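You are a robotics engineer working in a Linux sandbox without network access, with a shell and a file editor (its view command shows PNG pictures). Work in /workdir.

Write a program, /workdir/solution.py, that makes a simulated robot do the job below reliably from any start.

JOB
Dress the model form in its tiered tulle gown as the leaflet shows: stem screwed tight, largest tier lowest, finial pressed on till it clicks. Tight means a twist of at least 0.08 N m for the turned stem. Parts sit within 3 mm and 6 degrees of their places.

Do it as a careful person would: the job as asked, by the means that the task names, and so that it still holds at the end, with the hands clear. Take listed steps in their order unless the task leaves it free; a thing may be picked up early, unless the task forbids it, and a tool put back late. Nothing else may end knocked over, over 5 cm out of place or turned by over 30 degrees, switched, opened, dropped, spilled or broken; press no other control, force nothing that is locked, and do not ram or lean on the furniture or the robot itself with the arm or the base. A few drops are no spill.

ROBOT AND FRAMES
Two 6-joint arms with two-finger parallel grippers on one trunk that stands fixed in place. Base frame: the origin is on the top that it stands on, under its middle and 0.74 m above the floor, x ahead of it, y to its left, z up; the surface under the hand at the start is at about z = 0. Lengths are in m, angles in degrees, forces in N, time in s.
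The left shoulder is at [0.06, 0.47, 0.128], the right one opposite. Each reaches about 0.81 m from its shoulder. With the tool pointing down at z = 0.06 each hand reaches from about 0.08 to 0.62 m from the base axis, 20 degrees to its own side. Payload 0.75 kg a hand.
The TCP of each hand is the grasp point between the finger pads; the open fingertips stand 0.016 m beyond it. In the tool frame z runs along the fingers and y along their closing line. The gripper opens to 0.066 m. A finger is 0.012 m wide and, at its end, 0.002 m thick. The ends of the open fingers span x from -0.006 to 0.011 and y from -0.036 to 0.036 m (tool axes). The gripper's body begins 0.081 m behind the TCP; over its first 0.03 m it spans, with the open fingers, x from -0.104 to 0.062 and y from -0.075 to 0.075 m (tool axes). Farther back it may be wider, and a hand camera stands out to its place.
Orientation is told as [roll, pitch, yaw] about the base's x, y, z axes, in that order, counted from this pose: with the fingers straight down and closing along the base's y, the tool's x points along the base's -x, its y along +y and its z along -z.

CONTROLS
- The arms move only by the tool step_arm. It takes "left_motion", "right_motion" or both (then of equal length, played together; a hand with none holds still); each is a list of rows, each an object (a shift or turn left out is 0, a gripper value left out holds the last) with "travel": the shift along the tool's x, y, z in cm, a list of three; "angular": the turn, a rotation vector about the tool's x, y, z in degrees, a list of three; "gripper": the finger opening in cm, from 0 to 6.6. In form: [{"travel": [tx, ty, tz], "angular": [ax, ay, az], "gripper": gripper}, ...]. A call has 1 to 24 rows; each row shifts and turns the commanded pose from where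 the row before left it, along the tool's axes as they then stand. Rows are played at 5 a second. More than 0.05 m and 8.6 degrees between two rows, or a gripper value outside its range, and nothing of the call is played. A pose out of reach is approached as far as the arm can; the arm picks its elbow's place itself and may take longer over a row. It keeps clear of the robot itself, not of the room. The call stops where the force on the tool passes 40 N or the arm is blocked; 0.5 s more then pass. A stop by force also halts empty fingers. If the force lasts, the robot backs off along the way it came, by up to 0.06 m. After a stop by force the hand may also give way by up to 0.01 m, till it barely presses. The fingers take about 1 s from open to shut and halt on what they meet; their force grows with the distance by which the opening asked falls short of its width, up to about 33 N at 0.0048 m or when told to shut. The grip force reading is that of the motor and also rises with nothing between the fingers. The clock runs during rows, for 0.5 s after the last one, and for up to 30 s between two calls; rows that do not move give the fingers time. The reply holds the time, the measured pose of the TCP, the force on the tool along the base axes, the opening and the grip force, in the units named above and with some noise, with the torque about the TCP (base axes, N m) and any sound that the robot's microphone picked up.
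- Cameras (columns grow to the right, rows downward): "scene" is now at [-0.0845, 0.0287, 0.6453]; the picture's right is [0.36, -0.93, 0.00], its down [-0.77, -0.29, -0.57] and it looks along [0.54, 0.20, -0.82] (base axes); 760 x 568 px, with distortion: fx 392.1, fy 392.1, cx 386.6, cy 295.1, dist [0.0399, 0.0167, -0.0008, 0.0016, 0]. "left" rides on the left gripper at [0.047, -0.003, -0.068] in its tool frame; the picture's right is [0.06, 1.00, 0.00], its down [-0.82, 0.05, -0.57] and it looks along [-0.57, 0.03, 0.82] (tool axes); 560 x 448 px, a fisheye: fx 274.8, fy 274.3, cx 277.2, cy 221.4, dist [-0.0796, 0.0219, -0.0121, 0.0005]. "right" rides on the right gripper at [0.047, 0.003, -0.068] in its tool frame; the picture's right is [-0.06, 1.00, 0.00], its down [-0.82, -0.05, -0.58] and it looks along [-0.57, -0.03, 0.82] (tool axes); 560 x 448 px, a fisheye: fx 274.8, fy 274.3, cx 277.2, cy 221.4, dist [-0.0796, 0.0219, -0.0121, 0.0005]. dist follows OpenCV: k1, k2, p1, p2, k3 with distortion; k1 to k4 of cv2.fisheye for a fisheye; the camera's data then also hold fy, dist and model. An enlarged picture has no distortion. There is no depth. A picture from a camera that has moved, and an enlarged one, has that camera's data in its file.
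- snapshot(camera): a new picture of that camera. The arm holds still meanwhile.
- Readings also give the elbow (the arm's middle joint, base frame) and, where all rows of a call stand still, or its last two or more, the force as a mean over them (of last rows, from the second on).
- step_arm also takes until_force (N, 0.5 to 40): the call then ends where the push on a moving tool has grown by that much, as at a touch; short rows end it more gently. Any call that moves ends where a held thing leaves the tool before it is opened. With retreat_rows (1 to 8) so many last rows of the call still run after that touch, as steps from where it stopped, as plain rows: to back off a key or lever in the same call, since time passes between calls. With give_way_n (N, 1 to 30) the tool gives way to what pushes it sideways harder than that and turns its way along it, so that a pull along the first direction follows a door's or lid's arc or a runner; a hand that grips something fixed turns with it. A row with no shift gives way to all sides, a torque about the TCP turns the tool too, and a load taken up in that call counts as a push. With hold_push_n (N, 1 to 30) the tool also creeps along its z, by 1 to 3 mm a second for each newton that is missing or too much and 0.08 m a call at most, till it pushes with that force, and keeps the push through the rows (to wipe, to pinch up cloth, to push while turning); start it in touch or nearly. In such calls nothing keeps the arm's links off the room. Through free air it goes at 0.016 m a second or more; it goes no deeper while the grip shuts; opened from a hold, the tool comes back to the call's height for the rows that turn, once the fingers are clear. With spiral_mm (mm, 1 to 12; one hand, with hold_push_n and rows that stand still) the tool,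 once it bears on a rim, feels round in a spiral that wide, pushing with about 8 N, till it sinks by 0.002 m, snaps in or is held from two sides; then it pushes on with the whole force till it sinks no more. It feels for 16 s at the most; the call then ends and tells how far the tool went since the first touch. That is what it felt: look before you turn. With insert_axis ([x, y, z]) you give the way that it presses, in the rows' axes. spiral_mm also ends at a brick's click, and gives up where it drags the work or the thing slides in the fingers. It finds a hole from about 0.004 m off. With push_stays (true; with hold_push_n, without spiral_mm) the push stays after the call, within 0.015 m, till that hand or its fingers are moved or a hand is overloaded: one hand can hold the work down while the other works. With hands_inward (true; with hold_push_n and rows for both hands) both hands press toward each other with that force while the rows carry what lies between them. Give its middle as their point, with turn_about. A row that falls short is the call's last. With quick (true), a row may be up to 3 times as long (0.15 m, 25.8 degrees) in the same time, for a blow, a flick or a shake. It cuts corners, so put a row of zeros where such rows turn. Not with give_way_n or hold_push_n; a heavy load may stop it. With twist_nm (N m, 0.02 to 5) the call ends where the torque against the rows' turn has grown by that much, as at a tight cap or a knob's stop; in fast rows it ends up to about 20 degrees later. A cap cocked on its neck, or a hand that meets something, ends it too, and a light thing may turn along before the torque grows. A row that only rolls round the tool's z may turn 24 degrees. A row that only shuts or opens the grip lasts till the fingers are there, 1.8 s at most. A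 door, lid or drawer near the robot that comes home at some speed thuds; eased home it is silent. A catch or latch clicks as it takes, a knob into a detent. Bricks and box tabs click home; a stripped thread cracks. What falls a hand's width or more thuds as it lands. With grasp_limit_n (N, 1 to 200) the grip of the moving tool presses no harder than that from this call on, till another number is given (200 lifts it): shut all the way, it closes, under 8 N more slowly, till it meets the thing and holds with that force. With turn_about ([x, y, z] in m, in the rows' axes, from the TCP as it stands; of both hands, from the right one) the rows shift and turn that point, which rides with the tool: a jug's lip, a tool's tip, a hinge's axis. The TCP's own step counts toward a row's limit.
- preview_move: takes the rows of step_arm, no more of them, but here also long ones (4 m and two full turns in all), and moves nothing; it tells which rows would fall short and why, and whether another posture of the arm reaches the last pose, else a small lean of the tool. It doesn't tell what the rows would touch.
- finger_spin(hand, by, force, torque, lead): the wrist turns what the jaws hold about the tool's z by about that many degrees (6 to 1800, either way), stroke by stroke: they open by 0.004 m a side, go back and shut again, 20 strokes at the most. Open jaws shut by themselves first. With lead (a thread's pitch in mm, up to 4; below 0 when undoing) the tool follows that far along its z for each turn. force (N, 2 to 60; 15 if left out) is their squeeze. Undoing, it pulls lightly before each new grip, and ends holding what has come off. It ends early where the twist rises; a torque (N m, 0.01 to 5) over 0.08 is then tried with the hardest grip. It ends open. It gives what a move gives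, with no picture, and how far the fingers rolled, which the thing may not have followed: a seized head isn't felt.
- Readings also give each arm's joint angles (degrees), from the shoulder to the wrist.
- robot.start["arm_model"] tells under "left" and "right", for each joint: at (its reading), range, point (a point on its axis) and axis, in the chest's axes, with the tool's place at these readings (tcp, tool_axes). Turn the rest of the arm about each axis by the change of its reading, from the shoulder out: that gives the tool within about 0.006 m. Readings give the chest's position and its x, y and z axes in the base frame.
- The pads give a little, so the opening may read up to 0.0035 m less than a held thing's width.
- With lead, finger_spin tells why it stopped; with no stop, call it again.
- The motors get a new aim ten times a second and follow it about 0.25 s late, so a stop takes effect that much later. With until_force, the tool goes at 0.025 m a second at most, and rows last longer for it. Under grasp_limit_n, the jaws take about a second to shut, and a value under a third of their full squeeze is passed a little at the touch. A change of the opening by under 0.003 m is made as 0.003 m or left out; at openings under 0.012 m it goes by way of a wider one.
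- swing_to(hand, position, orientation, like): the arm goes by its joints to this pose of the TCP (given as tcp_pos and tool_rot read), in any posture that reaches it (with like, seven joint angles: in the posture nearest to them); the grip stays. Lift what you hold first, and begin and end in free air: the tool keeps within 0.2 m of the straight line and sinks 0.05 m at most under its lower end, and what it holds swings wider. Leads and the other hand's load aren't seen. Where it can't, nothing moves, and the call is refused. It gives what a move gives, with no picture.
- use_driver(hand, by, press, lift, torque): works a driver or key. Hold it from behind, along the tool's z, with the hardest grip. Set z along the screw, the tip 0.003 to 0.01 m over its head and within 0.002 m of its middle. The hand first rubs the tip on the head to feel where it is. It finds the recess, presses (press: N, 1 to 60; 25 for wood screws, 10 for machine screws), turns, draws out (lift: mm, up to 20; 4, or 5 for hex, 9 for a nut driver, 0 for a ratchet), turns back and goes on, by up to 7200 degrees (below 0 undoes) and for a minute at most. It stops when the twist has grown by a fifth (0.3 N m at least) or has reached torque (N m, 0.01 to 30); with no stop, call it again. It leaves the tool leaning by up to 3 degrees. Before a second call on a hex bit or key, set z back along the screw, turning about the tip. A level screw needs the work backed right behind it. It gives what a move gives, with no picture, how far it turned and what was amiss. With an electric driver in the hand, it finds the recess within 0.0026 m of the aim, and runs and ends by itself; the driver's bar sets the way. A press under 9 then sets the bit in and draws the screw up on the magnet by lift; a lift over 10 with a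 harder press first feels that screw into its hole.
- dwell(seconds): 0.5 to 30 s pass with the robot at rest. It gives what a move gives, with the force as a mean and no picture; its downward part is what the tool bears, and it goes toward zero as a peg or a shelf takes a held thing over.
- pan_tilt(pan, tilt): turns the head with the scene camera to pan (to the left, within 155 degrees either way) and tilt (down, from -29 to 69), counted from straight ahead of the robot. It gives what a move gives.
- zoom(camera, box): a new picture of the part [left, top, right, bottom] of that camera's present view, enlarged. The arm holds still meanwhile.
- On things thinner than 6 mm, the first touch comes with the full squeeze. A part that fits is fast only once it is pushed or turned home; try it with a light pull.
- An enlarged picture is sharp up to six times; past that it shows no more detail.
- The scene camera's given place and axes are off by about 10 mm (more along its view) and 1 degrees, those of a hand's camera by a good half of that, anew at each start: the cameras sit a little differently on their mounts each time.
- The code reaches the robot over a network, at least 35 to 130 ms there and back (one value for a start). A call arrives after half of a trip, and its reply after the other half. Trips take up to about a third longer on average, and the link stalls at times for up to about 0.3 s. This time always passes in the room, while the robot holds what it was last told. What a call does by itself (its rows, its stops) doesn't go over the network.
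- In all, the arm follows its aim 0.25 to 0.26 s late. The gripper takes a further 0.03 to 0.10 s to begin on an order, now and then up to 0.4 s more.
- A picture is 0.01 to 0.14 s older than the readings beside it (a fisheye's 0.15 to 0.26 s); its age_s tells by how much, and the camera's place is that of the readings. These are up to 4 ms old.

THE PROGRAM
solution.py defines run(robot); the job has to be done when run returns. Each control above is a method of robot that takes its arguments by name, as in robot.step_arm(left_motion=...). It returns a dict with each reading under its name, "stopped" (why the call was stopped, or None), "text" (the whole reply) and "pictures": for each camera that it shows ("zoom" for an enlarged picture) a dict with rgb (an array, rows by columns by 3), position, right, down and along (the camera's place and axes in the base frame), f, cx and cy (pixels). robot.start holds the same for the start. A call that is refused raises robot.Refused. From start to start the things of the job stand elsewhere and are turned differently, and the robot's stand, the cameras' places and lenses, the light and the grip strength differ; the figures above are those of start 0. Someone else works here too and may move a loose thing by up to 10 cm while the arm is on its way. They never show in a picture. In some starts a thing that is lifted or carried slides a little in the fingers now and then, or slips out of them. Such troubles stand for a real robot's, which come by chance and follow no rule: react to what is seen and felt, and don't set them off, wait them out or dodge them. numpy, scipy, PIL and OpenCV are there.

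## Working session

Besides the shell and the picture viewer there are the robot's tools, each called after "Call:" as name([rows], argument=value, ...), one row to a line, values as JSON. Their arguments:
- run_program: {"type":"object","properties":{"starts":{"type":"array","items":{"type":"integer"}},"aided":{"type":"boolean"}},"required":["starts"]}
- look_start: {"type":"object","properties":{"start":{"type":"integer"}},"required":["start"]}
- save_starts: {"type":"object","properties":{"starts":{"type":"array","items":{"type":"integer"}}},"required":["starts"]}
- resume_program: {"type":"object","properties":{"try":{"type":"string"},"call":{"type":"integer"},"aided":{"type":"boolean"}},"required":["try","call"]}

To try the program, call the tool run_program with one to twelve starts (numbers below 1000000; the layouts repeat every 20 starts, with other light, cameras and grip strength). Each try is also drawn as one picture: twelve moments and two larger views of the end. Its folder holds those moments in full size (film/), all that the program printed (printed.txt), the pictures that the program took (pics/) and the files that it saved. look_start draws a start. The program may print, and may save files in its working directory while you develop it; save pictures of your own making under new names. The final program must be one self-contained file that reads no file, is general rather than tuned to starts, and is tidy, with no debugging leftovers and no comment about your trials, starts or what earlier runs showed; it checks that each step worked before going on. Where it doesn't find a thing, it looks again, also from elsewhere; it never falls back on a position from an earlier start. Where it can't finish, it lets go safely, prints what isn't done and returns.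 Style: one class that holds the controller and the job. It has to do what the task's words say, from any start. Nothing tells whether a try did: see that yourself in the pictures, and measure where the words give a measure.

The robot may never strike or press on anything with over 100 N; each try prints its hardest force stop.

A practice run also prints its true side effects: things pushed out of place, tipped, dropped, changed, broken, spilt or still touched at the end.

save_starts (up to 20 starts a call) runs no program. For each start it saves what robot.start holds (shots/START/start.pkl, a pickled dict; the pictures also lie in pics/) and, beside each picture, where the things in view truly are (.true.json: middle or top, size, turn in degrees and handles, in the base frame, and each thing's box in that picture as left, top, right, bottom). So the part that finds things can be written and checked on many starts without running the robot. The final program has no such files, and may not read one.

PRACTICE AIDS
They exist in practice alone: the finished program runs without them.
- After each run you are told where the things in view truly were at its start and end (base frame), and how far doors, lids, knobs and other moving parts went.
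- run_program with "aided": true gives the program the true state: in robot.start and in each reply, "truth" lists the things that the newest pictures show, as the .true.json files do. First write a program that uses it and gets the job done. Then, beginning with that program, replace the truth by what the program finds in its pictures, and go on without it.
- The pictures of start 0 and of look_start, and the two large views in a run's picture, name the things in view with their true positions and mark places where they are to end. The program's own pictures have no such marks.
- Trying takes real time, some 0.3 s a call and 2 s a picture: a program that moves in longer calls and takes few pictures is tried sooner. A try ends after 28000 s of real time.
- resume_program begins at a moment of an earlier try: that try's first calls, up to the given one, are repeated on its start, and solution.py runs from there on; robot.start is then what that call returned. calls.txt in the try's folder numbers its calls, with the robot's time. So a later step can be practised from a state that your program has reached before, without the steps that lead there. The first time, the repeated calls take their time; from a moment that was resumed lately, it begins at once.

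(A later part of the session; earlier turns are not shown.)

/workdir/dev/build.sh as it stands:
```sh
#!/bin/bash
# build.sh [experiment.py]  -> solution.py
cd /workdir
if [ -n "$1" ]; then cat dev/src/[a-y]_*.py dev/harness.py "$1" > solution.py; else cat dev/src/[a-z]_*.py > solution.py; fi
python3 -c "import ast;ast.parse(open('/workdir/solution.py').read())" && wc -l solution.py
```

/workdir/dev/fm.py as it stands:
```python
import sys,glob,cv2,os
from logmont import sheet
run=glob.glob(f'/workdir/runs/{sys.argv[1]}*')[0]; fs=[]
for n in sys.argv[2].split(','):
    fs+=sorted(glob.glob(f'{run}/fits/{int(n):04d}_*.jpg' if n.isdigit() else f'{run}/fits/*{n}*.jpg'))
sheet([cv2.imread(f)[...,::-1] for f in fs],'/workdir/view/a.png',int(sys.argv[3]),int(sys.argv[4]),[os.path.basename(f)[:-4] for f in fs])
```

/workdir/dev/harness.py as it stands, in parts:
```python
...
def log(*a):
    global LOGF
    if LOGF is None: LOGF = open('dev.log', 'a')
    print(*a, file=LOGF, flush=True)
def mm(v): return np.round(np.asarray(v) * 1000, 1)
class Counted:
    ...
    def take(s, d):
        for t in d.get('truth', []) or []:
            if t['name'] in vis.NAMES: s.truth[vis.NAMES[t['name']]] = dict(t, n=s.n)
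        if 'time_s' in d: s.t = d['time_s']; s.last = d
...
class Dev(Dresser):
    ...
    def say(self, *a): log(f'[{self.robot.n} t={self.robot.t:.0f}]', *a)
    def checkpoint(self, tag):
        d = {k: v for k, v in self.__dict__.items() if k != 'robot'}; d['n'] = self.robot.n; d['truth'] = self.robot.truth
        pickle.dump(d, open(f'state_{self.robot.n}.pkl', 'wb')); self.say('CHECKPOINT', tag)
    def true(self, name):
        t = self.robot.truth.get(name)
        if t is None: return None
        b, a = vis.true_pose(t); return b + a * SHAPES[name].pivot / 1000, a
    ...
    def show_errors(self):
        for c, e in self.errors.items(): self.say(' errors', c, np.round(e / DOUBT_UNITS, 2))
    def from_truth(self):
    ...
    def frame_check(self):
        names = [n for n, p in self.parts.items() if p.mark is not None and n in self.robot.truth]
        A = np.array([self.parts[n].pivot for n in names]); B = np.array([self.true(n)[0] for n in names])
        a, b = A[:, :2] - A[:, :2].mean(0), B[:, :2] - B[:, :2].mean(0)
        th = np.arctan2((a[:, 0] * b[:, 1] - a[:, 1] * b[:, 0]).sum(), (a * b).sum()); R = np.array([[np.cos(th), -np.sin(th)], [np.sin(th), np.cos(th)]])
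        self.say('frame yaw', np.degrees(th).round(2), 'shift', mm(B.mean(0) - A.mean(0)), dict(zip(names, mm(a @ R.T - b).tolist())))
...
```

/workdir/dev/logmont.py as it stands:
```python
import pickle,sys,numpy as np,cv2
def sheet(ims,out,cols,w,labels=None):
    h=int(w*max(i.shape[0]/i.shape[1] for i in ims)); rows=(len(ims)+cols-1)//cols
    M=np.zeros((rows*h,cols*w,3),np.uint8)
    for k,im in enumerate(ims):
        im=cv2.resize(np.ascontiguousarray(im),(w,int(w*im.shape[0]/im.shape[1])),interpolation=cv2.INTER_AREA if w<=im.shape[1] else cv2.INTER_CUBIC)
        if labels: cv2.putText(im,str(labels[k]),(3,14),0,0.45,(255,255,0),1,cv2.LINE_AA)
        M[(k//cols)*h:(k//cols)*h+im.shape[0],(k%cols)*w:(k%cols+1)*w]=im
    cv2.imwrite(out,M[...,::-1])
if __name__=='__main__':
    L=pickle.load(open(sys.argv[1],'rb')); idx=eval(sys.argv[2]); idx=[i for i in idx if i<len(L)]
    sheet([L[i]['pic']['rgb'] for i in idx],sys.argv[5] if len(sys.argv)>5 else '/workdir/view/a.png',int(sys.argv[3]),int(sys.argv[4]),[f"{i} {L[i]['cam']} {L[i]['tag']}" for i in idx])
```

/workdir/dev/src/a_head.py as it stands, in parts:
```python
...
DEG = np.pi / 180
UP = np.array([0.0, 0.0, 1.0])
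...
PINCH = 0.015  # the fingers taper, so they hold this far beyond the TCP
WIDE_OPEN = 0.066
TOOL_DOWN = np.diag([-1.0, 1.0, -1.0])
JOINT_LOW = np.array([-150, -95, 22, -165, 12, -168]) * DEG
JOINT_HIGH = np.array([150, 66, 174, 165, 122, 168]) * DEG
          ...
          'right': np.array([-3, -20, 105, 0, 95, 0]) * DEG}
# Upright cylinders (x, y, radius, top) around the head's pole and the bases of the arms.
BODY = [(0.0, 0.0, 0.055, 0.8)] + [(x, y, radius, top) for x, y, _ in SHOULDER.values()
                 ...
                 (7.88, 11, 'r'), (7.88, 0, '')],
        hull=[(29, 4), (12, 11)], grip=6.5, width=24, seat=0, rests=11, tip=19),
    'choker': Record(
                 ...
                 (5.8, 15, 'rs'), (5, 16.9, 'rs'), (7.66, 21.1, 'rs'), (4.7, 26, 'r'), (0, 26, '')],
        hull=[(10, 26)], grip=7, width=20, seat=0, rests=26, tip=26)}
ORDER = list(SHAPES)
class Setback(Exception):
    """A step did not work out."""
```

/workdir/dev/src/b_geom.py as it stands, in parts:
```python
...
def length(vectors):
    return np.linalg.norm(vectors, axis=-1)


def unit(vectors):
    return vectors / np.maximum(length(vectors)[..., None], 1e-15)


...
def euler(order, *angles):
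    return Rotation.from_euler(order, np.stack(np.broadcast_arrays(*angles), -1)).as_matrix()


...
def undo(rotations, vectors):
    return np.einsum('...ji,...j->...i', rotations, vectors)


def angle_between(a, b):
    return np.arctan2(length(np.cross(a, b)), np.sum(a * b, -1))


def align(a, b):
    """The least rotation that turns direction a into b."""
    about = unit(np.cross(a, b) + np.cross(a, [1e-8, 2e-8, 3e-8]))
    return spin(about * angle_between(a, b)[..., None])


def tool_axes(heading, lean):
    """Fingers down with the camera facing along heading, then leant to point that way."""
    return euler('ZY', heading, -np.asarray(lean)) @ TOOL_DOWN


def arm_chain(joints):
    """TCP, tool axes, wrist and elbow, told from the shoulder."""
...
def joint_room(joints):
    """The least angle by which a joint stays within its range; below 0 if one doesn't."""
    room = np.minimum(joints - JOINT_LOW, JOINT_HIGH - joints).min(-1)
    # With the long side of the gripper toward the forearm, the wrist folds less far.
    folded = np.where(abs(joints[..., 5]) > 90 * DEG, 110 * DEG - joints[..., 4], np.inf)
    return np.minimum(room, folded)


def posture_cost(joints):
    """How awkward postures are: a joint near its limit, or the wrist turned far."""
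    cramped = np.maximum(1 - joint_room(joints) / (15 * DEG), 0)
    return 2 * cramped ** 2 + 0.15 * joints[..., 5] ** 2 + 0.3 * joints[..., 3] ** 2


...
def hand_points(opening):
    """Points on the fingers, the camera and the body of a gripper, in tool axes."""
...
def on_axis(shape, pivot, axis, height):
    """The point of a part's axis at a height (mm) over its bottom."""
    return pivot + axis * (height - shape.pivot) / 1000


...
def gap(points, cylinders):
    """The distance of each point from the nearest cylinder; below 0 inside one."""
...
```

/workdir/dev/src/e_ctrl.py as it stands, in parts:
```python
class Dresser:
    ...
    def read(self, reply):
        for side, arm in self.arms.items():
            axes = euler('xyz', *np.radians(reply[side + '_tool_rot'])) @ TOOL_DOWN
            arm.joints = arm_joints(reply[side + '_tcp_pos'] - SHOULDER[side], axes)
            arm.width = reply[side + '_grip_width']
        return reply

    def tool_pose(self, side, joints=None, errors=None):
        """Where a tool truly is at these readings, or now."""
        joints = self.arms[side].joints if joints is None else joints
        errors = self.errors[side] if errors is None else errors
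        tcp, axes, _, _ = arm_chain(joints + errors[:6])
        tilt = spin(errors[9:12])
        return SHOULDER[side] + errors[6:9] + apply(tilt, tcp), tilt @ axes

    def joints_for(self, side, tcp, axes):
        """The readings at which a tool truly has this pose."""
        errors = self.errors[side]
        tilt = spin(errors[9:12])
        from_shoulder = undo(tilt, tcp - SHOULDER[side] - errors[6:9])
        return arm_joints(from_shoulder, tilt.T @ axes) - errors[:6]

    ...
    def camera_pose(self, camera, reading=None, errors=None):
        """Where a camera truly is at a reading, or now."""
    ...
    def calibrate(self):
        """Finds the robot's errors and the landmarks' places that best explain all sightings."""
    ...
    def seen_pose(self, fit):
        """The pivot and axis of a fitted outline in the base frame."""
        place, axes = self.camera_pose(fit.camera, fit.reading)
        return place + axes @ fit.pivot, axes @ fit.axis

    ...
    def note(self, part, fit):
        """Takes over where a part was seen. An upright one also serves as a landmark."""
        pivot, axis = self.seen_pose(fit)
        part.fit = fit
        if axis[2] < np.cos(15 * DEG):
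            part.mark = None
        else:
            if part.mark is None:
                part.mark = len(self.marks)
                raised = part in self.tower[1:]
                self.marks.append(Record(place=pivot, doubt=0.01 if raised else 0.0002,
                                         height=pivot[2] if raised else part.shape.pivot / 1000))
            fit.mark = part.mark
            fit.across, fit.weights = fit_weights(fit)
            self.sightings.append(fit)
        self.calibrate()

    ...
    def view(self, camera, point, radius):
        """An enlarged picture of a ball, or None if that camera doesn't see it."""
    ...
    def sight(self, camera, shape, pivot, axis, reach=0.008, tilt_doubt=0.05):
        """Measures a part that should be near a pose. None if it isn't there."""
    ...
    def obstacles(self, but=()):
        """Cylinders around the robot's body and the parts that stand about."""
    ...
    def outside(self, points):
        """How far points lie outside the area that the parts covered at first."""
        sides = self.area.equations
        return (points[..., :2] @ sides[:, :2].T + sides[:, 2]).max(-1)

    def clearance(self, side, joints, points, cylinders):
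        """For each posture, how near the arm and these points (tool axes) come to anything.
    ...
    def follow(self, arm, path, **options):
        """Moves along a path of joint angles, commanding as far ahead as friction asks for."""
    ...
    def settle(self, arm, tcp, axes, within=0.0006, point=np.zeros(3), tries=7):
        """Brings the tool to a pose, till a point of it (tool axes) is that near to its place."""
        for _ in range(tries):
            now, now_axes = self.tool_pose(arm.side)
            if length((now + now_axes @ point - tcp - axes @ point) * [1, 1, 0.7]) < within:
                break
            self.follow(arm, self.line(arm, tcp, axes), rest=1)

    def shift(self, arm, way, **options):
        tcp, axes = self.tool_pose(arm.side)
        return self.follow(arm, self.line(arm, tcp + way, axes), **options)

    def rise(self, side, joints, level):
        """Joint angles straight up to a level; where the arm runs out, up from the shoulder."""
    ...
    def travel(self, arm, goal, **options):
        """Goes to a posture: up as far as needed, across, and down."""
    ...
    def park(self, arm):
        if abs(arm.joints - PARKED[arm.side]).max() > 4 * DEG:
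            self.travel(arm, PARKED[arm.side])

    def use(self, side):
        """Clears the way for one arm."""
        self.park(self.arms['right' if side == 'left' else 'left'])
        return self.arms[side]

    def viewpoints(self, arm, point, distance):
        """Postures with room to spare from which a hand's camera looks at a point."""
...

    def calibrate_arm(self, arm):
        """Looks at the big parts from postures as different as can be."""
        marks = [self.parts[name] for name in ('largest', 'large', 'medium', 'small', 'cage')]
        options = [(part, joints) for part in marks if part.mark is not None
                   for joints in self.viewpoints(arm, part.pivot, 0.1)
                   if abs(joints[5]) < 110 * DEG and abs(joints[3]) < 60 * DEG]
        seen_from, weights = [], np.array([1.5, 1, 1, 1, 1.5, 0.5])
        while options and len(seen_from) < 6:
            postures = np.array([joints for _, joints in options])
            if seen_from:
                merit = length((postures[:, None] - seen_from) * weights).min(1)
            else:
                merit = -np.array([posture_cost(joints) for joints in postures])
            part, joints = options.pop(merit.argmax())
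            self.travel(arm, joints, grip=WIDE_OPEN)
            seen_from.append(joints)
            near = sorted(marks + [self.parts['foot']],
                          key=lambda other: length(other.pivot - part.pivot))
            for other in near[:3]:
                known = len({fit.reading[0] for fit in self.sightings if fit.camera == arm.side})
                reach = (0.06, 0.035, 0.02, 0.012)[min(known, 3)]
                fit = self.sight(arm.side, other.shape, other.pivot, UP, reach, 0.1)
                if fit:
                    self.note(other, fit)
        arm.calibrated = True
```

View /workdir/view/a.png

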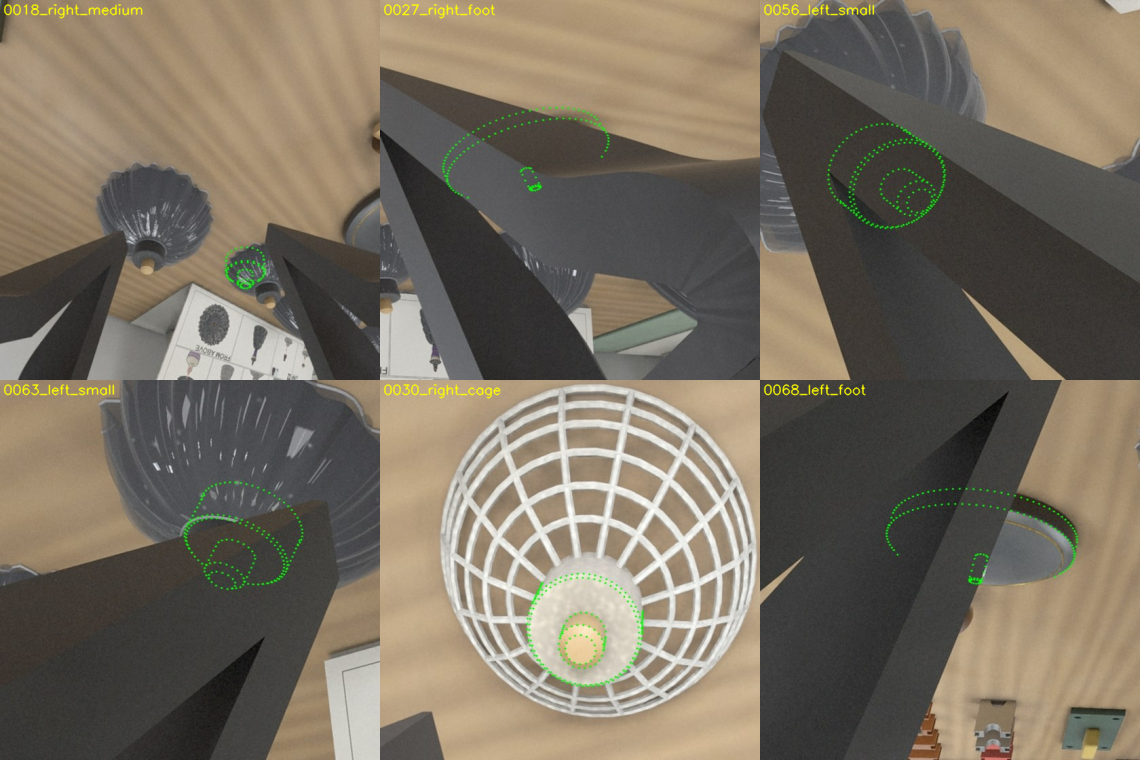

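```bash
cd /workdir; python3 - <<'EOF'
s=open('dev/src/e_ctrl.py').read()
i=s.index("    def calibrate_arm(")
s=s[:i]+'''    def in_open_view(self, side, point):
        """Whether a point lies in the half of a hand's picture that the fingers leave free."""
        place, axes = self.camera_pose(side)
        local = undo(axes, point - place)
        return local[1] < -0.05 * local[2] and abs(local[0]) < local[2] < 0.35

    def calibrate_arm(self, arm):
        """Looks at the big parts from postures as different as can be."""
        marks = [part for part in self.parts.values() if part.shape.ball > 25 and part.fit
                 and part.mark is not None and part.name != 'sash']
        options = [(part, joints) for part in marks if part.name != 'foot'
                   for joints in self.viewpoints(arm, part.pivot, 0.1)
                   if abs(joints[5]) < 110 * DEG and abs(joints[3]) < 60 * DEG]
        postures, seen, weights = [], {}, np.array([1.5, 1, 1, 1, 1.5, 0.5])
        for _ in range(10):
            if not options or len(postures) == 6:
                break
            choices = np.array([joints for _, joints in options])
            merit = -posture_cost(choices)
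            if postures:
                merit = length((choices[:, None] - postures) * weights).min(1)
            part, joints = options[merit.argmax()]
            self.travel(arm, joints, grip=WIDE_OPEN)
            near = [other for other in marks if other is part
                    or self.in_open_view(arm.side, other.pivot)]
            for other in sorted(near, key=lambda other: length(other.pivot - part.pivot))[:3]:
                reach = (0.06, 0.045, 0.03, 0.02)[min(len(postures), 3)]
                fit = self.sight(arm.side, other.shape, other.pivot, UP, reach, 0.1)
                if fit:
                    self.note(other, fit)
                    seen[other.name] = other
                if other is part and fit:
                    postures.append(joints)
                elif other is part:
                    options = [option for option in options if option[0] is not part]
        self.park(arm)
        for part in seen.values():
            if not self.sight('scene', part.shape, part.pivot, UP, 0.004):
                self.sightings = [fit for fit in self.sightings
                                  if fit.camera != arm.side or fit.mark != part.mark]
        self.calibrate()
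        arm.calibrated = True

'''
s=s.replace('''        part.fit = fit
        if axis[2] < np.cos(15 * DEG):
            part.mark = None
        else:
''','''        trusted = all(arm.calibrated for arm in self.arms.values())
        upright = axis[2] > np.cos(15 * DEG)
        if not upright or trusted and length(pivot - part.pivot) > 0.004:
            part.mark = None
        part.fit = fit
        if upright:
''')
open('dev/src/e_ctrl.py','w').write(s)
s=open('dev/src/a_head.py').read()
s=s.replace("# Upright cylinders (x, y","""LEANS = np.array([-38, -30, -20, -10, 0, 10, 20, 30, 40, 52])
SLANTS = np.unique([LEANS - 90, LEANS, LEANS + 90]) * DEG  # of the fingers against a part's axis
# Upright cylinders (x, y""")
s=s.replace("grip=7, width=20","grip=8, width=20").replace("grip=6.5, width=24","grip=7.5, width=24")
open('dev/src/a_head.py','w').write(s)
EOF
cat > dev/src/g_job.py <<'EOF'
    # ------------------------------------------------------------------------------ planning
    def holds(self, part, pivot, axis, cylinders, headroom=0.05):
        """For each arm and slant, the best way to hold a part at a pose, and what it costs."""
        shape = part.shape
        if abs(axis[2]) > 0.95:
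            frames = align(UP, axis) @ euler('ZY', np.arange(36) * 10 * DEG, 0)
        else:
            level = unit(np.cross(UP, axis))
            frames = np.array([np.c_[np.cross(y, axis), y, axis] for y in (level, -level)])
        axes = (frames @ tool_axes(0, SLANTS)[:, None]).reshape(-1, 3, 3)
        tcp = on_axis(shape, pivot, axis, shape.grip) - PINCH * axes[..., 2]
        lean = np.arctan2(-axes[:, 2, 0], -axes[:, 2, 2])
        steepest = 21 * DEG if shape.tip < 20 else 53 * DEG
        fits = (lean > max(-39 * DEG, -steepest)) & (lean < steepest)
        points = hand_points(self.opening(part))
        costs = np.full((2, len(axes)), np.inf)
        for cost, side in zip(costs, self.arms):
            low = self.joints_for(side, tcp, axes)
            high = self.joints_for(side, tcp + headroom * UP, axes)
            able = fits & (joint_room(low) > 2 * DEG) & (joint_room(high) > 0)
            if able.any():
                room = self.clearance(side, low[able], points, cylinders)
                tight = np.where(room > 0.007, 3 * np.maximum(1 - room / 0.03, 0) ** 2, np.inf)
                cost[able] = (tight + posture_cost(low[able]) + 0.3 * posture_cost(high[able])
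                              + (lean[able] - 10 * DEG) ** 2)
        costs = costs.reshape(2, len(SLANTS), -1)
        best = axes.reshape(len(SLANTS), -1, 3, 3)[np.arange(len(SLANTS)), costs.argmin(2)]
        return Record(pivot=pivot, axis=axis, cost=costs.min(2), axes=best)

    @staticmethod
    def opening(part):
        return part.shape.width / 1000 + 0.018

    def place_on(self, part, below):
        """Where a part's pivot belongs when it sits on another."""
        rests = on_axis(below.shape, below.pivot, UP, below.shape.rests)
        return rests + UP * (part.shape.pivot - part.shape.seat) / 1000

    def tower_holds(self, part):
        below = self.tower[-1]
        headroom = (part.shape.seat + below.shape.tip - below.shape.rests) / 1000 + 0.025
        goal = self.holds(part, self.place_on(part, below), UP,
                          self.obstacles([part, *self.tower]), headroom)
        if part.name == 'stem':
            goal.cost[:, SLANTS != 0] = np.inf
        return goal

    def free_spots(self, part, count=10):
        """Roomy places on the table, clear of where the gown will hang."""
        radius = max(part.shape.hull[0][0], part.shape.hull[-1][1] / 2) / 1000
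        grid = np.mgrid[0.05:0.6:0.015, -0.3:0.7:0.015, 0:1].reshape(3, -1).T
        gown = (*self.parts['foot'].pivot[:2], 0.1, 1)
        room = np.minimum(gap(grid, self.obstacles([part]) + [gown]), 0.02 - self.outside(grid))
        merit = np.minimum(room - radius, 0.06) - 0.02 * length(grid - part.pivot)
        merit[room - radius < 0.012] = -np.inf
        spots = []
        while len(spots) < count and merit.max() > -np.inf:
            spots.append(grid[merit.argmax()])
            merit[length(grid - spots[-1]) < 0.06] = -np.inf
        return spots

    def plan(self, part, to_tower=True):
        """The next move of a part: the holds where it is, those where it goes, and which one
        to take. It goes by way of the table where it has to be turned or handed on."""
        def link(a, b):
            return (a.cost + b.cost).min() + 1.5

        cylinders, shape = self.obstacles([part]), part.shape
        here, goal = self.holds(part, part.pivot, part.axis, cylinders), self.tower_holds(part)
        routes = [(link(here, goal) if to_tower else np.inf, goal)]
        if routes[0][0] > 3.5:
            spots = self.free_spots(part)
            standing = [self.holds(part, spot + UP * shape.pivot / 1000, UP, cylinders)
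                        for spot in spots]
            onward = [min([link(a, goal)] + [link(a, b) + link(b, goal) for b in standing])
                      for a in standing]
            routes += [(link(here, a) + rest, a) for a, rest in zip(standing, onward)]
            if abs(part.axis[2]) < 0.95 and min(cost for cost, _ in routes) > 8:
                ways = euler('ZY', np.arange(8) * 45 * DEG, 0) @ [length(part.axis[:2]), 0, part.axis[2]]
                lying = [self.holds(part, spot + UP * part.pivot[2], way, cylinders)
                         for spot in spots for way in ways]
                routes += [(link(here, a) + min([link(a, goal)] + [
                    link(a, b) + rest for b, rest in zip(standing, onward)]), a) for a in lying]
        cost, there = min(routes, key=lambda route: route[0])
        if cost == np.inf:
            raise Setback(f'no hand can get at the {shape.label}')
        choice = np.unravel_index((here.cost + there.cost).argmin(), here.cost.shape)
        return Record(side=list(self.arms)[choice[0]], take=here.axes[choice], put=there.axes[choice],
                      pivot=there.pivot, axis=there.axis, final=there is goal)

    # ------------------------------------------------------------------------------ handling
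    def squeeze(self, arm, opening, force=200):
        rows = [{'gripper': 100 * opening}, {'travel': [0, 0, 0]}]
        self.read(self.robot.step_arm(**{arm.side + '_motion': rows}, grasp_limit_n=force))

    def pick(self, arm, part, axes):
        """Looks at a part from just above, takes it and lifts it."""
        shape, planned_axis = part.shape, part.axis
        tcp = on_axis(shape, part.pivot, part.axis, shape.grip) - PINCH * axes[:, 2]
        self.travel(arm, self.joints_for(arm.side, tcp + 0.05 * UP, axes), grip=self.opening(part))
        fit = self.sight(arm.side, shape, part.pivot, part.axis, 0.015, 0.1)
        if not fit:
            raise Setback(f'the {shape.label} is not where it was')
        self.note(part, fit)
        axes = align(planned_axis, part.axis) @ axes
        tcp = on_axis(shape, part.pivot, part.axis, shape.grip) - PINCH * axes[:, 2]
        self.settle(arm, tcp + 0.025 * UP, axes, 0.003)
        self.settle(arm, tcp, axes, 0.0008, PINCH * UP)
        self.squeeze(arm, 0, GRIP_FORCE)
        tcp, axes = self.tool_pose(arm.side)
        arm.load = Record(part=part, pivot=undo(axes, part.pivot - tcp), axis=undo(axes, part.axis))
        part.mark = part.fit = None
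        self.shift(arm, 0.025 * UP, rest=2)
        self.check_load(arm)

    def check_load(self, arm):
        """Measures how a part lies in the fingers."""
        load, shape = arm.load, arm.load.part.shape
        tcp, axes = self.tool_pose(arm.side)
        fit = abs(arm.width - shape.width / 1000) < 0.006 and self.sight(
            arm.side, shape, tcp + axes @ load.pivot, axes @ load.axis, 0.008, 0.15)
        if not fit:
            raise Setback(f'the {shape.label} is not in the fingers')
        pivot, axis = self.seen_pose(fit)
        load.pivot, load.axis = undo(axes, pivot - tcp), undo(axes, axis)

    @staticmethod
    def carrying(load, pivot, axis, axes):
        """The tool's pose, with axes near these, that gives its load a pose."""
        axes = align(axes @ load.axis, axis) @ axes
        return pivot - axes @ load.pivot, axes

    def let_go(self, arm):
        """Opens the fingers and draws them up."""
        load = arm.load
        tcp, axes = self.tool_pose(arm.side)
        load.part.pivot, load.part.axis = tcp + axes @ load.pivot, axes @ load.axis
        arm.load = None
        self.squeeze(arm, self.opening(load.part))
        self.follow(arm, self.rise(arm.side, arm.joints, tcp[2] + 0.04)[1:], rest=2)

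    def set_down(self, arm, move):
        """Puts the load on the table."""
        tcp, axes = self.carrying(arm.load, move.pivot, move.axis, move.put)
        self.travel(arm, self.joints_for(arm.side, tcp + 0.03 * UP, axes))
        self.check_load(arm)
        tcp, axes = self.carrying(arm.load, move.pivot, move.axis, move.put)
        self.settle(arm, tcp + 0.004 * UP, axes, 0.002)
        self.shift(arm, (tcp[2] - 0.0015 - self.tool_pose(arm.side)[0][2]) * UP, rest=1)
        part = arm.load.part
        self.let_go(arm)
        fit = self.sight(arm.side, part.shape, part.pivot, move.axis, 0.015, 0.1)
        if not fit:
            raise Setback(f'the {part.shape.label} did not stay where it was put')
        self.note(part, fit)

    def aim_at_peg(self, arm, move):
        """Brings the load to just over the peg that it goes on."""
        load, below = arm.load, self.tower[-1]
        shape, depth = load.part.shape, (below.shape.tip - below.shape.rests) / 1000
        home = self.place_on(load.part, below)
        tcp, axes = self.carrying(load, home, UP, move.put)
        self.travel(arm, self.joints_for(arm.side, tcp + (depth + shape.seat / 1000 + 0.02) * UP, axes))
        self.settle(arm, tcp + (depth + 0.012) * UP, axes, 0.003)
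        self.check_load(arm)
        tcp, axes = self.carrying(load, home, UP, move.put)
        mouth = on_axis(shape, load.pivot, load.axis, shape.seat)
        self.settle(arm, tcp + (depth + 0.003) * UP, axes, 0.0004, mouth)
        return tcp, axes, depth

EOF
python3 - <<'EOF'
s=open('/workdir/dev/src/a_head.py').read()
s=s.replace("WIDE_OPEN = 0.066\n","WIDE_OPEN = 0.066\nGRIP_FORCE = 15\n")
open('/workdir/dev/src/a_head.py','w').write(s)
EOF
cat >> dev/harness.py <<'EOF'
def jac(q):
    t0, a0, _, _ = arm_chain(q); J = np.zeros((6, 6))
    for i in range(6):
        t, a, _, _ = arm_chain(q + 1e-6 * np.eye(6)[i]); J[:3, i] = (t - t0) / 1e-6; J[3:, i] = Rotation.from_matrix(a @ a0.T).as_rotvec() / 1e-6
    return J
def state(D, arm, tag='', ref=None):
    tcp, axes = D.tool_pose(arm.side); r = D.robot.last; s = arm.side
    F = np.array(r.get(s + '_mean force', r[s + '_force'])); T = np.array(r[s + '_ft_torque'])
    x = ''
    if arm.load:
        p = tcp + axes @ arm.load.pivot; x = f'load {mm(p - (0 if ref is None else ref))} tilt {np.degrees(angle_between(axes @ arm.load.axis, UP)):.1f}'
    D.say(tag, 'tcp', mm(tcp), x, 'F', F, 'T', T, 'w', mm(arm.width), 'ff', r[s + '_finger_force'], 'lag', np.degrees(arm.aim - arm.joints).round(2), 'tau', (jac(arm.joints).T @ np.r_[F, T]).round(2))
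def shot(D, cam, point, rad, tag):
    v = D.view(cam, point, rad)
    if v: os.makedirs('fits', exist_ok=True); cv2.imwrite(f'fits/{D.robot.n:04d}_{cam}_{tag}.jpg', (255 * (v.rgb[..., ::-1] / 255.) ** 0.7).astype('u1'))
def guard(f):
    def g(robot):
        try: f(robot)
        except Exception: log(traceback.format_exc()); print(traceback.format_exc()[-500:])
    return g
def begin(robot):
    D = Dev(robot)
    for s in ('right', 'left'): D.park(D.arms[s])
    D.robot.pan_tilt(pan=20, tilt=57)
    D.lenses['scene'] = D.robot.snapshot(camera='scene')['pictures']['scene']
    D.from_truth()
    for s in ('right', 'left'): D.calibrate_arm(D.use(s))
    D.show_errors(); retruth(D)
    D.tower = [D.parts['foot']]
    D.read(D.robot.dwell(seconds=0.5)); D.checkpoint('calibrated')
    return D
def retruth(D):
    D.robot.snapshot(camera='scene')
    for n, p in D.parts.items():
        if p in D.tower[1:]: continue
        t = D.true(n)
        if p.fit is None or length(t[0] - p.pivot) > 0.03:
            p.pivot, p.axis = t; p.mark = p.fit = None
            if p.axis[2] > 0.99: p.axis = UP
            fit = D.sight('scene', p.shape, p.pivot, p.axis, 0.024, 0.2)
            if fit: D.note(p, fit)
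    D.frame_check()
def bring(D, name):
    part = D.parts[name]
    for i in range(4):
        t0 = time.process_time(); move = D.plan(part); arm = D.use(move.side)
        D.say('MOVE', name, move.side, 'final' if move.final else 'to', mm(move.pivot), move.axis, 'take', move.take[:, 2], 'put', move.put[:, 2], f'cpu {time.process_time()-t0:.1f}')
        D.pick(arm, part, move.take); state(D, arm, 'picked')
        if move.final: return arm, move
        D.set_down(arm, move)
EOF
cat > dev/x2.py <<'EOF'
@guard
def run(robot):
    D = begin(robot)
    arm, move = bring(D, 'stem')
    tcp, axes, depth = D.aim_at_peg(arm, move); home = D.place_on(arm.load.part, D.tower[-1])
    state(D, arm, 'above', home)
    D.read(D.robot.dwell(seconds=0.5)); D.checkpoint('above stud')
    shot(D, 'scene', D.parts['foot'].pivot, 0.05, 'above')
    for i in range(6):
        D.shift(arm, -0.003 * UP, rest=2); state(D, arm, 'down', home)
    shot(D, 'scene', D.parts['foot'].pivot, 0.05, 'down')
    D.read(D.robot.dwell(seconds=0.5)); D.checkpoint('on stud')
EOF
dev/build.sh dev/x2.py
```

```text
1121 solution.py
```

Call:
run_program(starts=[0], aided=true)

```text
start 0: the program ran to its end; ended at 159 s after 133 calls; force stops 0; side effects: gown stem is still touched; picture: runs/014_start0/film.png
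truly, at the start (base frame, m): model form foot middle [0.288, 0.11, 0.017], turned -93.0 degrees; hoop cage middle [0.185, -0.145, 0.038], turned 103.0 degrees; largest tulle tier middle [0.391, 0.477, 0.056], turned -140.0 degrees; large tulle tier middle [0.442, 0.234, 0.046], turned 90.0 degrees; medium tulle tier middle [0.421, -0.079, 0.04], turned -79.0 degrees; small tulle tier middle [0.444, 0.072, 0.033], turned 84.0 degrees; satin sash middle [0.279, 0.29, 0.014], turned 141.0 degrees; model bodice middle [0.134, 0.168, 0.04], turned 169.0 degrees; neck ruff middle [0.18, 0.36, 0.006], turned 26.0 degrees; pearl choker middle [0.125, 0.066, 0.004], turned -38.0 degrees; turned stem middle [0.263, 0.007, 0.014], turned 19.0 degrees; neck finial middle [0.199, 0.258, 0.01], turned -110.0 degrees; feed block middle [0.445, -0.5, 0.027], turned -90.0 degrees; rubber buffer middle [0.295, -0.418, 0.007], turned -90.0 degrees; thumb nut middle [0.445, -0.595, 0.008], turned 90.0 degrees; fluter yoke middle [0.39, -0.325, 0.014], turned -90.0 degrees
truly, at the end (base frame, m): model form foot middle [0.288, 0.11, 0.017], turned -93.0 degrees; hoop cage middle [0.185, -0.145, 0.038], turned 103.0 degrees; largest tulle tier middle [0.391, 0.477, 0.056], turned -140.0 degrees; large tulle tier middle [0.442, 0.234, 0.046], turned 90.0 degrees; medium tulle tier middle [0.421, -0.079, 0.04], turned -79.0 degrees; small tulle tier middle [0.444, 0.072, 0.033], turned 84.0 degrees; satin sash middle [0.279, 0.29, 0.014], turned 141.0 degrees; model bodice middle [0.134, 0.168, 0.04], turned 169.0 degrees; neck ruff middle [0.18, 0.36, 0.006], turned 26.0 degrees; pearl choker middle [0.125, 0.066, 0.004], turned -38.0 degrees; turned stem middle [0.288, 0.11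, 0.05], turned -32.0 degrees; neck finial middle [0.199, 0.258, 0.01], turned -110.0 degrees; rubber buffer middle [0.295, -0.418, 0.007], turned -90.0 degrees; feed block middle [0.445, -0.5, 0.027], turned -90.0 degrees; half bearing middle [0.22, -0.418, 0.008], turned -90.0 degrees; rubber buffer middle [0.295, -0.362, 0.007], turned -90.0 degrees
```

```bash
cd /workdir; grep -n "errors" -A200 runs/014_start0/dev.log | cut -d- -f2- | cut -c1-260
```

```text
0.    0.02 -0.19 -2.32 -3.39  1.02 -0.   -0.    0.1  -0.01  0.01 -0.   -0.64 -2.61  0.52 -0.01 -0.01  0.02]
0.27  -0.    -0.17  -0.39   0.34   1.25   6.28  -3.73   0.18   0.09   0.17  -0.    -0.35  -0.09 -10.94  -0.06  -0.16  -0.08]
5.35 -18.68  28.97  -0.02   0.43   0.98]
[58 t=75]   fit scene stem reach 0.024 power 0.42 at [269.8   2.3  15.6] moved [ 6.8 -4.7  1.6] tilt 90.5 dtilt 1.0 dist 0.676 cpu 0.07
[59 t=75]   fit scene sash reach 0.024 power 0.58 at [290.4 285.7  12.9] moved [11.4 -4.3 -1.1] tilt 0.6 dtilt 0.6 dist 0.739 cpu 0.05
[60 t=75]   fit scene bodice reach 0.024 power 0.49 at [143.5 163.   67.5] moved [ 9.5 -5.   1.5] tilt 0.9 dtilt 0.9 dist 0.596 cpu 0.05
[61 t=75]   fit scene ruff reach 0.024 power 0.51 at [188.  352.1  16.2] moved [ 8.  -7.9  8.7] tilt 1.2 dtilt 1.2 dist 0.695 cpu 0.04
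[62 t=75]   fit scene choker reach 0.024 power 0.61 at [134.1  62.5   3.7] moved [ 9.1 -3.5 -0.3] tilt 0.6 dtilt 0.6 dist 0.626 cpu 0.04
[63 t=75]   fit scene finial reach 0.024 power 0.24 at [227.3 278.5 -36.3] moved [ 28.3  20.5 -46.3] tilt 80.8 dtilt 9.7 dist 0.746 cpu 0.06
[63 t=75] frame yaw 0.55 shift [-9.7  5.   0.2] {'foot': [0.5, 0.4], 'cage': [-0.1, -0.5], 'largest': [0.5, 0.3], 'large': [-0.5, -0.2], 'medium': [-0.5, 0.3], 'small': [0.0, 0.1], 'sash': [-0.2, 0.2], 'bodice': [0.1, -1.0], 'ruff': [0.1, 0.6], 'choker': [0.2,
[64 t=78] CHECKPOINT calibrated
[64 t=78] MOVE stem left to [290.  375.   14.2] [-0.     -1.     -0.0081] take [-0.0025  0.0077 -1.    ] put [ 0.      0.0081 -1.    ] cpu 0.4
[66 t=83]   fit left stem reach 0.015 power 0.42 at [270.1   2.9  13.8] moved [-0.3  0.3 -0.4] tilt 90.0 dtilt 0.5 dist 0.131 cpu 0.06
[75 t=92]   fit left stem reach 0.008 power 0.46 at [270.8   3.8  42.1] moved [0.7 0.1 0.2] tilt 90.0 dtilt 0.5 dist 0.094 cpu 0.05
[75 t=92] picked tcp [270.7   3.9  56.5] load [270.8   3.8  42.1] tilt 90.0 F [-0.11  0.28 -2.64] T [-0.15 -0.01  0.  ] w 26.9 ff 12.6 lag [ 0.1  -2.26 -0.75 -0.72  0.22  0.48] tau [ 0.01  1.2   0.68 -0.07 -0.11 -0.  ]
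[77 t=96]   fit left stem reach 0.008 power 0.47 at [290.5 371.7  46.7] moved [0.2 0.7 0.2] tilt 89.9 dtilt 0.2 dist 0.094 cpu 0.05
[82 t=101]   fit left stem reach 0.015 power 0.44 at [291.1 375.   13.9] moved [ 0.3 -0.3 -0. ] tilt 90.2 dtilt 0.3 dist 0.123 cpu 0.06
[82 t=101] MOVE stem left to [170. -15.  26.] [0. 0. 1.] take [-0.0006  0.6182 -0.7861] put [-0.6037 -0.5065 -0.6157] cpu 0.2
[84 t=104]   fit left stem reach 0.015 power 0.40 at [291.2 375.4  13.3] moved [ 0.1  0.3 -0.7] tilt 90.3 dtilt 0.2 dist 0.146 cpu 0.06
[93 t=113]   fit left stem reach 0.008 power 0.38 at [291.5 374.3  37.2] moved [ 0.8  0.2 -0.2] tilt 89.9 dtilt 0.1 dist 0.095 cpu 0.05
[93 t=113] picked tcp [291.3 364.7  49.9] load [291.5 374.3  37.2] tilt 89.9 F [-0.21  0.8  -2.42] T [-0.14 -0.06 -0.03] w 26.9 ff 12.7 lag [-0.02 -1.23 -0.42 -0.29  0.37  0.19] tau [ 0.14  0.47  0.41 -0.16 -0.3  -0.02]
[95 t=118]   fit left stem reach 0.008 power 0.40 at [170.5 -13.2  51.1] moved [0.4 0.5 0.4] tilt 0.6 dtilt 0.2 dist 0.095 cpu 0.06
[100 t=123]   fit left stem reach 0.015 power 0.46 at [169.9 -14.1  26.5] moved [ 0.6  0.6 -0. ] tilt 0.7 dtilt 0.7 dist 0.096 cpu 0.06
[100 t=123] MOVE stem left final [297.8 105.4  42. ] [0. 0. 1.] take [ 0.  0. -1.] put [ 0.  0. -1.] cpu 0.1
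[102 t=128]   fit left stem reach 0.015 power 0.53 at [170.2 -13.7  26.6] moved [0.4 0.3 0.6] tilt 0.9 dtilt 0.9 dist 0.133 cpu 0.06
[113 t=139]   fit left stem reach 0.008 power 0.46 at [171.5 -12.7  52.5] moved [ 0.5 -0.1 -0. ] tilt 0.6 dtilt 0.4 dist 0.094 cpu 0.05
[113 t=139] picked tcp [171.1 -13.2  66.9] load [171.5 -12.7  52.5] tilt 0.6 F [ 0.03  0.26 -2.19] T [-0.12 -0.03  0.02] w 26.7 ff 12.7 lag [ 0.09 -2.47 -0.74 -0.75  0.21  0.29] tau [ 0.06  0.95  0.55 -0.   -0.1  -0.03]
[116 t=143]   fit left stem reach 0.008 power 0.50 at [296.  104.9  70.5] moved [-0.3 -0.  -0.1] tilt 0.2 dtilt 0.1 dist 0.094 cpu 0.05
[123 t=150] above tcp [297.2 104.4  76.5] load [-0.4 -0.6 20. ] tilt 0.2 F [ 0.2 -0.9  1.6] T [0.13 0.07 0.  ] w 26.7 ff 12.3 lag [ 0.35  0.24  0.36 -0.69 -0.23  0.72] tau [-0.14 -0.57 -0.55 -0.04 -0.01  0.  ]
[124 t=151] CHECKPOINT above stud
[126 t=152] down tcp [297.6 104.6  72.7] load [-0.1 -0.3 16.1] tilt 0.1 F [-1.23  0.89  2.22] T [-0.07 -0.02  0.03] w 26.7 ff 12.7 lag [ 0.3   0.11  0.53 -0.71 -0.42  0.7 ] tau [-0.19 -0.93 -0.21 -0.12  0.24 -0.03]
[127 t=153] down tcp [297.4 104.4  69.5] load [-0.4 -0.4 13. ] tilt 0.3 F [ 0.07 -0.55  1.22] T [0.12 0.09 0.02] w 26.7 ff 13.3 lag [ 0.28 -0.1   0.82 -0.62 -0.81  0.69] tau [-0.09 -0.4  -0.33 -0.05  0.07 -0.01]
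[128 t=155] down tcp [297.3 104.4  65.9] load [-0.5 -0.4  9.4] tilt 0.4 F [-0.67 -0.58  1.51] T [0.1  0.08 0.03] w 26.7 ff 12.4 lag [ 0.29 -0.2   0.85 -0.66 -0.84  0.75] tau [-0.34 -0.52 -0.3  -0.18  0.12 -0.02]
[129 t=156] down tcp [296.7 104.7  64.6] load [-1.1 -0.1  8. ] tilt 0.5 F [-1.57  1.65 10.  ] T [0.09 0.04 0.04] w 26.7 ff 12.8 lag [ 0.32 -0.03  0.93 -0.69 -1.19  0.81] tau [-0.12 -3.99 -1.77 -0.03  0.69 -0.04]
[130 t=157] down tcp [297.  104.3  63.4] load [-0.7 -0.6  6.9] tilt 0.3 F [-2.75  1.58 11.53] T [0.2  0.06 0.  ] w 26.7 ff 13.0 lag [ 0.26  0.19  0.97 -0.6  -1.15  0.74] tau [-0.59 -4.5  -1.88 -0.16  0.92  0.  ]
[131 t=158] down tcp [297.4 103.9  62.5] load [-0.3 -1.1  6. ] tilt 0.1 F [-3.27  2.7  11.21] T [0.16 0.05 0.01] w 26.7 ff 12.3 lag [ 0.24  0.45  0.99 -0.62 -1.13  0.81] tau [-0.5  -4.32 -1.45 -0.15  1.11 -0.01]
[133 t=159] CHECKPOINT on stud
```

```bash
cd /workdir; cat > dev/x3.py <<'EOF'
@guard
def run(robot):
    D = Dev(robot, '/workdir/runs/014_start0/state_133.pkl')
    arm = D.arms['left']; part = arm.load.part; home = D.place_on(part, D.tower[-1])
    D.squeeze(arm, 0.045); arm.load = None
    def meas(tag):
        fit = D.sight('left', part.shape, home + 0.005 * UP, UP, 0.008)
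        state(D, arm, tag); tr = D.robot.truth
        D.say('   stem', mm(D.seen_pose(fit)[0] - home) if fit else None, 'true', tr['stem']['centre'], tr['stem']['yaw'], 'foot', tr['foot']['centre'], tr['foot']['yaw'], 'q', np.degrees(arm.joints).round(1))
    meas('open')
    tcp, axes = D.tool_pose('left'); axes = align(axes[:, 2], -UP) @ axes
    D.settle(arm, home + (0.008 + PINCH) * UP, axes); meas('centred')
    for i in range(5):
        r = D.read(D.robot.finger_spin(hand='left', by=360, force=20, lead=2, torque=0.15))
        meas('spun')
        if r['stopped']: break
EOF
dev/build.sh dev/x3.py
```

```text
1125 solution.py
```

Call:
resume_program(try="014_start0", call=133, aided=true)

```text
start 0: the program ran to its end; ended at 275 s after 18 calls; force stops 0; side effects: none; picture: runs/015_start0/film.png
truly, at the start (base frame, m): model form foot middle [0.288, 0.11, 0.017], turned -93.0 degrees; hoop cage middle [0.185, -0.145, 0.038], turned 103.0 degrees; largest tulle tier middle [0.391, 0.477, 0.056], turned -140.0 degrees; large tulle tier middle [0.442, 0.234, 0.046], turned 90.0 degrees; medium tulle tier middle [0.421, -0.079, 0.04], turned -79.0 degrees; small tulle tier middle [0.444, 0.072, 0.033], turned 84.0 degrees; satin sash middle [0.279, 0.29, 0.014], turned 141.0 degrees; model bodice middle [0.134, 0.168, 0.04], turned 169.0 degrees; neck ruff middle [0.18, 0.36, 0.006], turned 26.0 degrees; pearl choker middle [0.125, 0.066, 0.004], turned -38.0 degrees; turned stem middle [0.263, 0.007, 0.014], turned 19.0 degrees; neck finial middle [0.199, 0.258, 0.01], turned -110.0 degrees; feed block middle [0.445, -0.5, 0.027], turned -90.0 degrees; rubber buffer middle [0.295, -0.418, 0.007], turned -90.0 degrees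; thumb nut middle [0.445, -0.595, 0.008], turned 90.0 degrees; fluter yoke middle [0.39, -0.325, 0.014], turned -90.0 degrees
truly, at the end (base frame, m): model form foot middle [0.285, 0.114, 0.017], turned -100.0 degrees; hoop cage middle [0.185, -0.145, 0.038], turned 103.0 degrees; largest tulle tier middle [0.391, 0.477, 0.056], turned -140.0 degrees; large tulle tier middle [0.442, 0.234, 0.046], turned 90.0 degrees; medium tulle tier middle [0.421, -0.079, 0.04], turned -79.0 degrees; small tulle tier middle [0.444, 0.072, 0.033], turned 84.0 degrees; satin sash middle [0.279, 0.29, 0.014], turned 141.0 degrees; model bodice middle [0.134, 0.168, 0.04], turned 169.0 degrees; neck ruff middle [0.18, 0.36, 0.006], turned 26.0 degrees; pearl choker middle [0.125, 0.066, 0.004], turned -38.0 degrees; turned stem middle [0.285, 0.114, 0.046], turned -37.0 degrees; neck finial middle [0.199, 0.258, 0.01], turned -110.0 degrees; rubber buffer middle [0.295, -0.418, 0.007], turned -90.0 degrees; feed block middle [0.445, -0.5, 0.027], turned -90.0 degrees; half bearing middle [0.22, -0.418, 0.008], turned -90.0 degrees; rubber buffer middle [0.295, -0.362, 0.007], turned -90.0 degrees
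```

```bash
cd /workdir; cat runs/015_start0/dev.log | cut -c1-420
```

```text
[135 t=160]   fit left stem reach 0.008 power 0.52 at [296.5 105.9  50.5] moved [-1.   0.3  3.5] tilt 0.3 dtilt 0.3 dist 0.087 cpu 0.06
[135 t=160] open tcp [297.6 104.5  56.5]  F [ 0.05 -0.53  3.3 ] T [ 0.1   0.07 -0.01] w 44.5 ff 0.1 lag [ 0.18 -0.2   0.77 -0.64 -0.66  0.87] tau [-0.12 -1.31 -0.88 -0.03  0.07  0.01]
[135 t=160]    stem [-1.   0.3  8.5] true [0.288, 0.11, 0.05] -32.0 foot [0.288, 0.11, 0.017] -93.0 q [-56.8  21.7  93.7   1.8  68.7   2.3]
[143 t=168]   fit left stem reach 0.008 power 0.52 at [296.6 105.4  50.7] moved [-0.8 -0.1  3.7] tilt 0.3 dtilt 0.3 dist 0.092 cpu 0.04
[143 t=168] centred tcp [298.  104.5  62.8]  F [-0.7  1.6  0.2] T [ 0.12  0.04 -0.01] w 44.5 ff 0.0 lag [-0.13  0.04 -0.19 -0.34 -0.09  0.4 ] tau [0.12 0.15 0.63 0.08 0.47 0.01]
[143 t=168]    stem [-0.8 -0.1  8.7] true [0.288, 0.11, 0.05] -32.0 foot [0.288, 0.11, 0.017] -93.0 q [-56.9  20.8  93.7   2.2  68.8   1.8]
   [144] finger_spin NOTE fingers rolled: 360.0 | strokes: 4
[145 t=196]   fit left stem reach 0.008 power 0.54 at [296.1 106.3  49.2] moved [-1.3  0.7  2.2] tilt 0.2 dtilt 0.2 dist 0.089 cpu 0.05
[145 t=196] spun tcp [296.  105.3  57.5]  F [-0.74  0.97 -0.58] T [-0.08 -0.08 -0.03] w 41.4 ff 0.0 lag [ 0.15 -0.34 -0.7  -0.59  0.36  1.88] tau [-0.06  0.22  0.44  0.01  0.12  0.02]
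[145 t=196]    stem [-1.3  0.7  7.2] true [0.288, 0.11, 0.049] -32.0 foot [0.288, 0.11, 0.017] -94.0 q [-57.2  21.2  94.2   2.5  68.3   0.3]
   [146] finger_spin NOTE fingers rolled: 360.0 | strokes: 4
[147 t=226]   fit left stem reach 0.008 power 0.49 at [295.4 107.8  48. ] moved [-2.1  2.3  1. ] tilt 0.3 dtilt 0.3 dist 0.084 cpu 0.05
[147 t=226] spun tcp [295.3 106.7  51.2]  F [-0.44  0.48 -1.39] T [-0.04 -0.06  0.  ] w 40.9 ff 0.1 lag [ 0.01 -0.38 -1.98 -0.34  2.04  2.71] tau [-0.04  0.57  0.5  -0.01  0.05 -0.  ]
[147 t=226]    stem [-2.1  2.3  6. ] true [0.287, 0.112, 0.047] -33.0 foot [0.287, 0.112, 0.017] -96.0 q [-57.   21.3  95.5   2.2  66.6  -0.5]
   [148] finger_spin NOTE fingers rolled: 359.0 | strokes: 4
[149 t=262]   fit left stem reach 0.008 power 0.47 at [293.5 110.2  46.3] moved [-4.   4.7 -0.7] tilt 0.1 dtilt 0.1 dist 0.077 cpu 0.05
[149 t=262] spun tcp [294.2 109.7  41. ]  F [ 0.19 -0.23 -0.59] T [ 0.03  0.03 -0.02] w 42.0 ff 0.1 lag [-0.17 -0.8  -3.5  -0.11  3.9  64.35] tau [-0.01  0.26  0.09  0.01 -0.03  0.02]
[149 t=262]    stem [-4.   4.7  4.3] true [0.285, 0.114, 0.046] -30.0 foot [0.285, 0.114, 0.017] -100.0 q [-56.8  21.7  97.    2.   64.8 -62.1]
   [150] finger_spin NOTE fingers rolled: 0.0 | strokes: 2 | stopped: the twist at the wrist rose to the torque asked for
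[151 t=275]   fit left stem reach 0.008 power 0.42 at [293.3 109.9  46.2] moved [-4.2  4.3 -0.8] tilt 0.3 dtilt 0.3 dist 0.078 cpu 0.05
[151 t=275] spun tcp [293.9 109.7  41.4]  F [-0.29  0.62 -0.38] T [-0.07  0.   -0.02] w 40.9 ff 0.1 lag [-0.09 -0.8  -3.41 -0.21  3.7  56.95] tau [ 0.02  0.16  0.27 -0.01  0.07  0.02]
[151 t=275]    stem [-4.2  4.3  4.2] true [0.285, 0.114, 0.046] -37.0 foot [0.285, 0.114, 0.017] -100.0 q [-56.9  21.7  97.    2.1  65.  -54.7]
```

```bash
cd /workdir; cp runs/014_start0/fits/0132_scene_down.jpg runs/015_start0/fits/;  cp runs/014_start0/fits/0125_scene_above.jpg runs/015_start0/fits/; python3 dev/fm.py 015_start0 125,132,143,151 2 500; cat runs/015_start0/calls.txt | tail -20
```

```text
132 158.2 s zoom
133 159.3 s dwell
134 160.5 s step_arm
135 160.5 s zoom
136 161.6 s step_arm
137 162.6 s step_arm
138 163.6 s step_arm
139 164.6 s step_arm
140 165.6 s step_arm
141 166.6 s step_arm
142 167.6 s step_arm
143 167.6 s zoom
144 196.4 s finger_spin
145 196.5 s zoom
146 225.5 s finger_spin
147 225.6 s zoom
148 262.4 s finger_spin
149 262.5 s zoom
150 274.7 s finger_spin
151 274.8 s zoom
```

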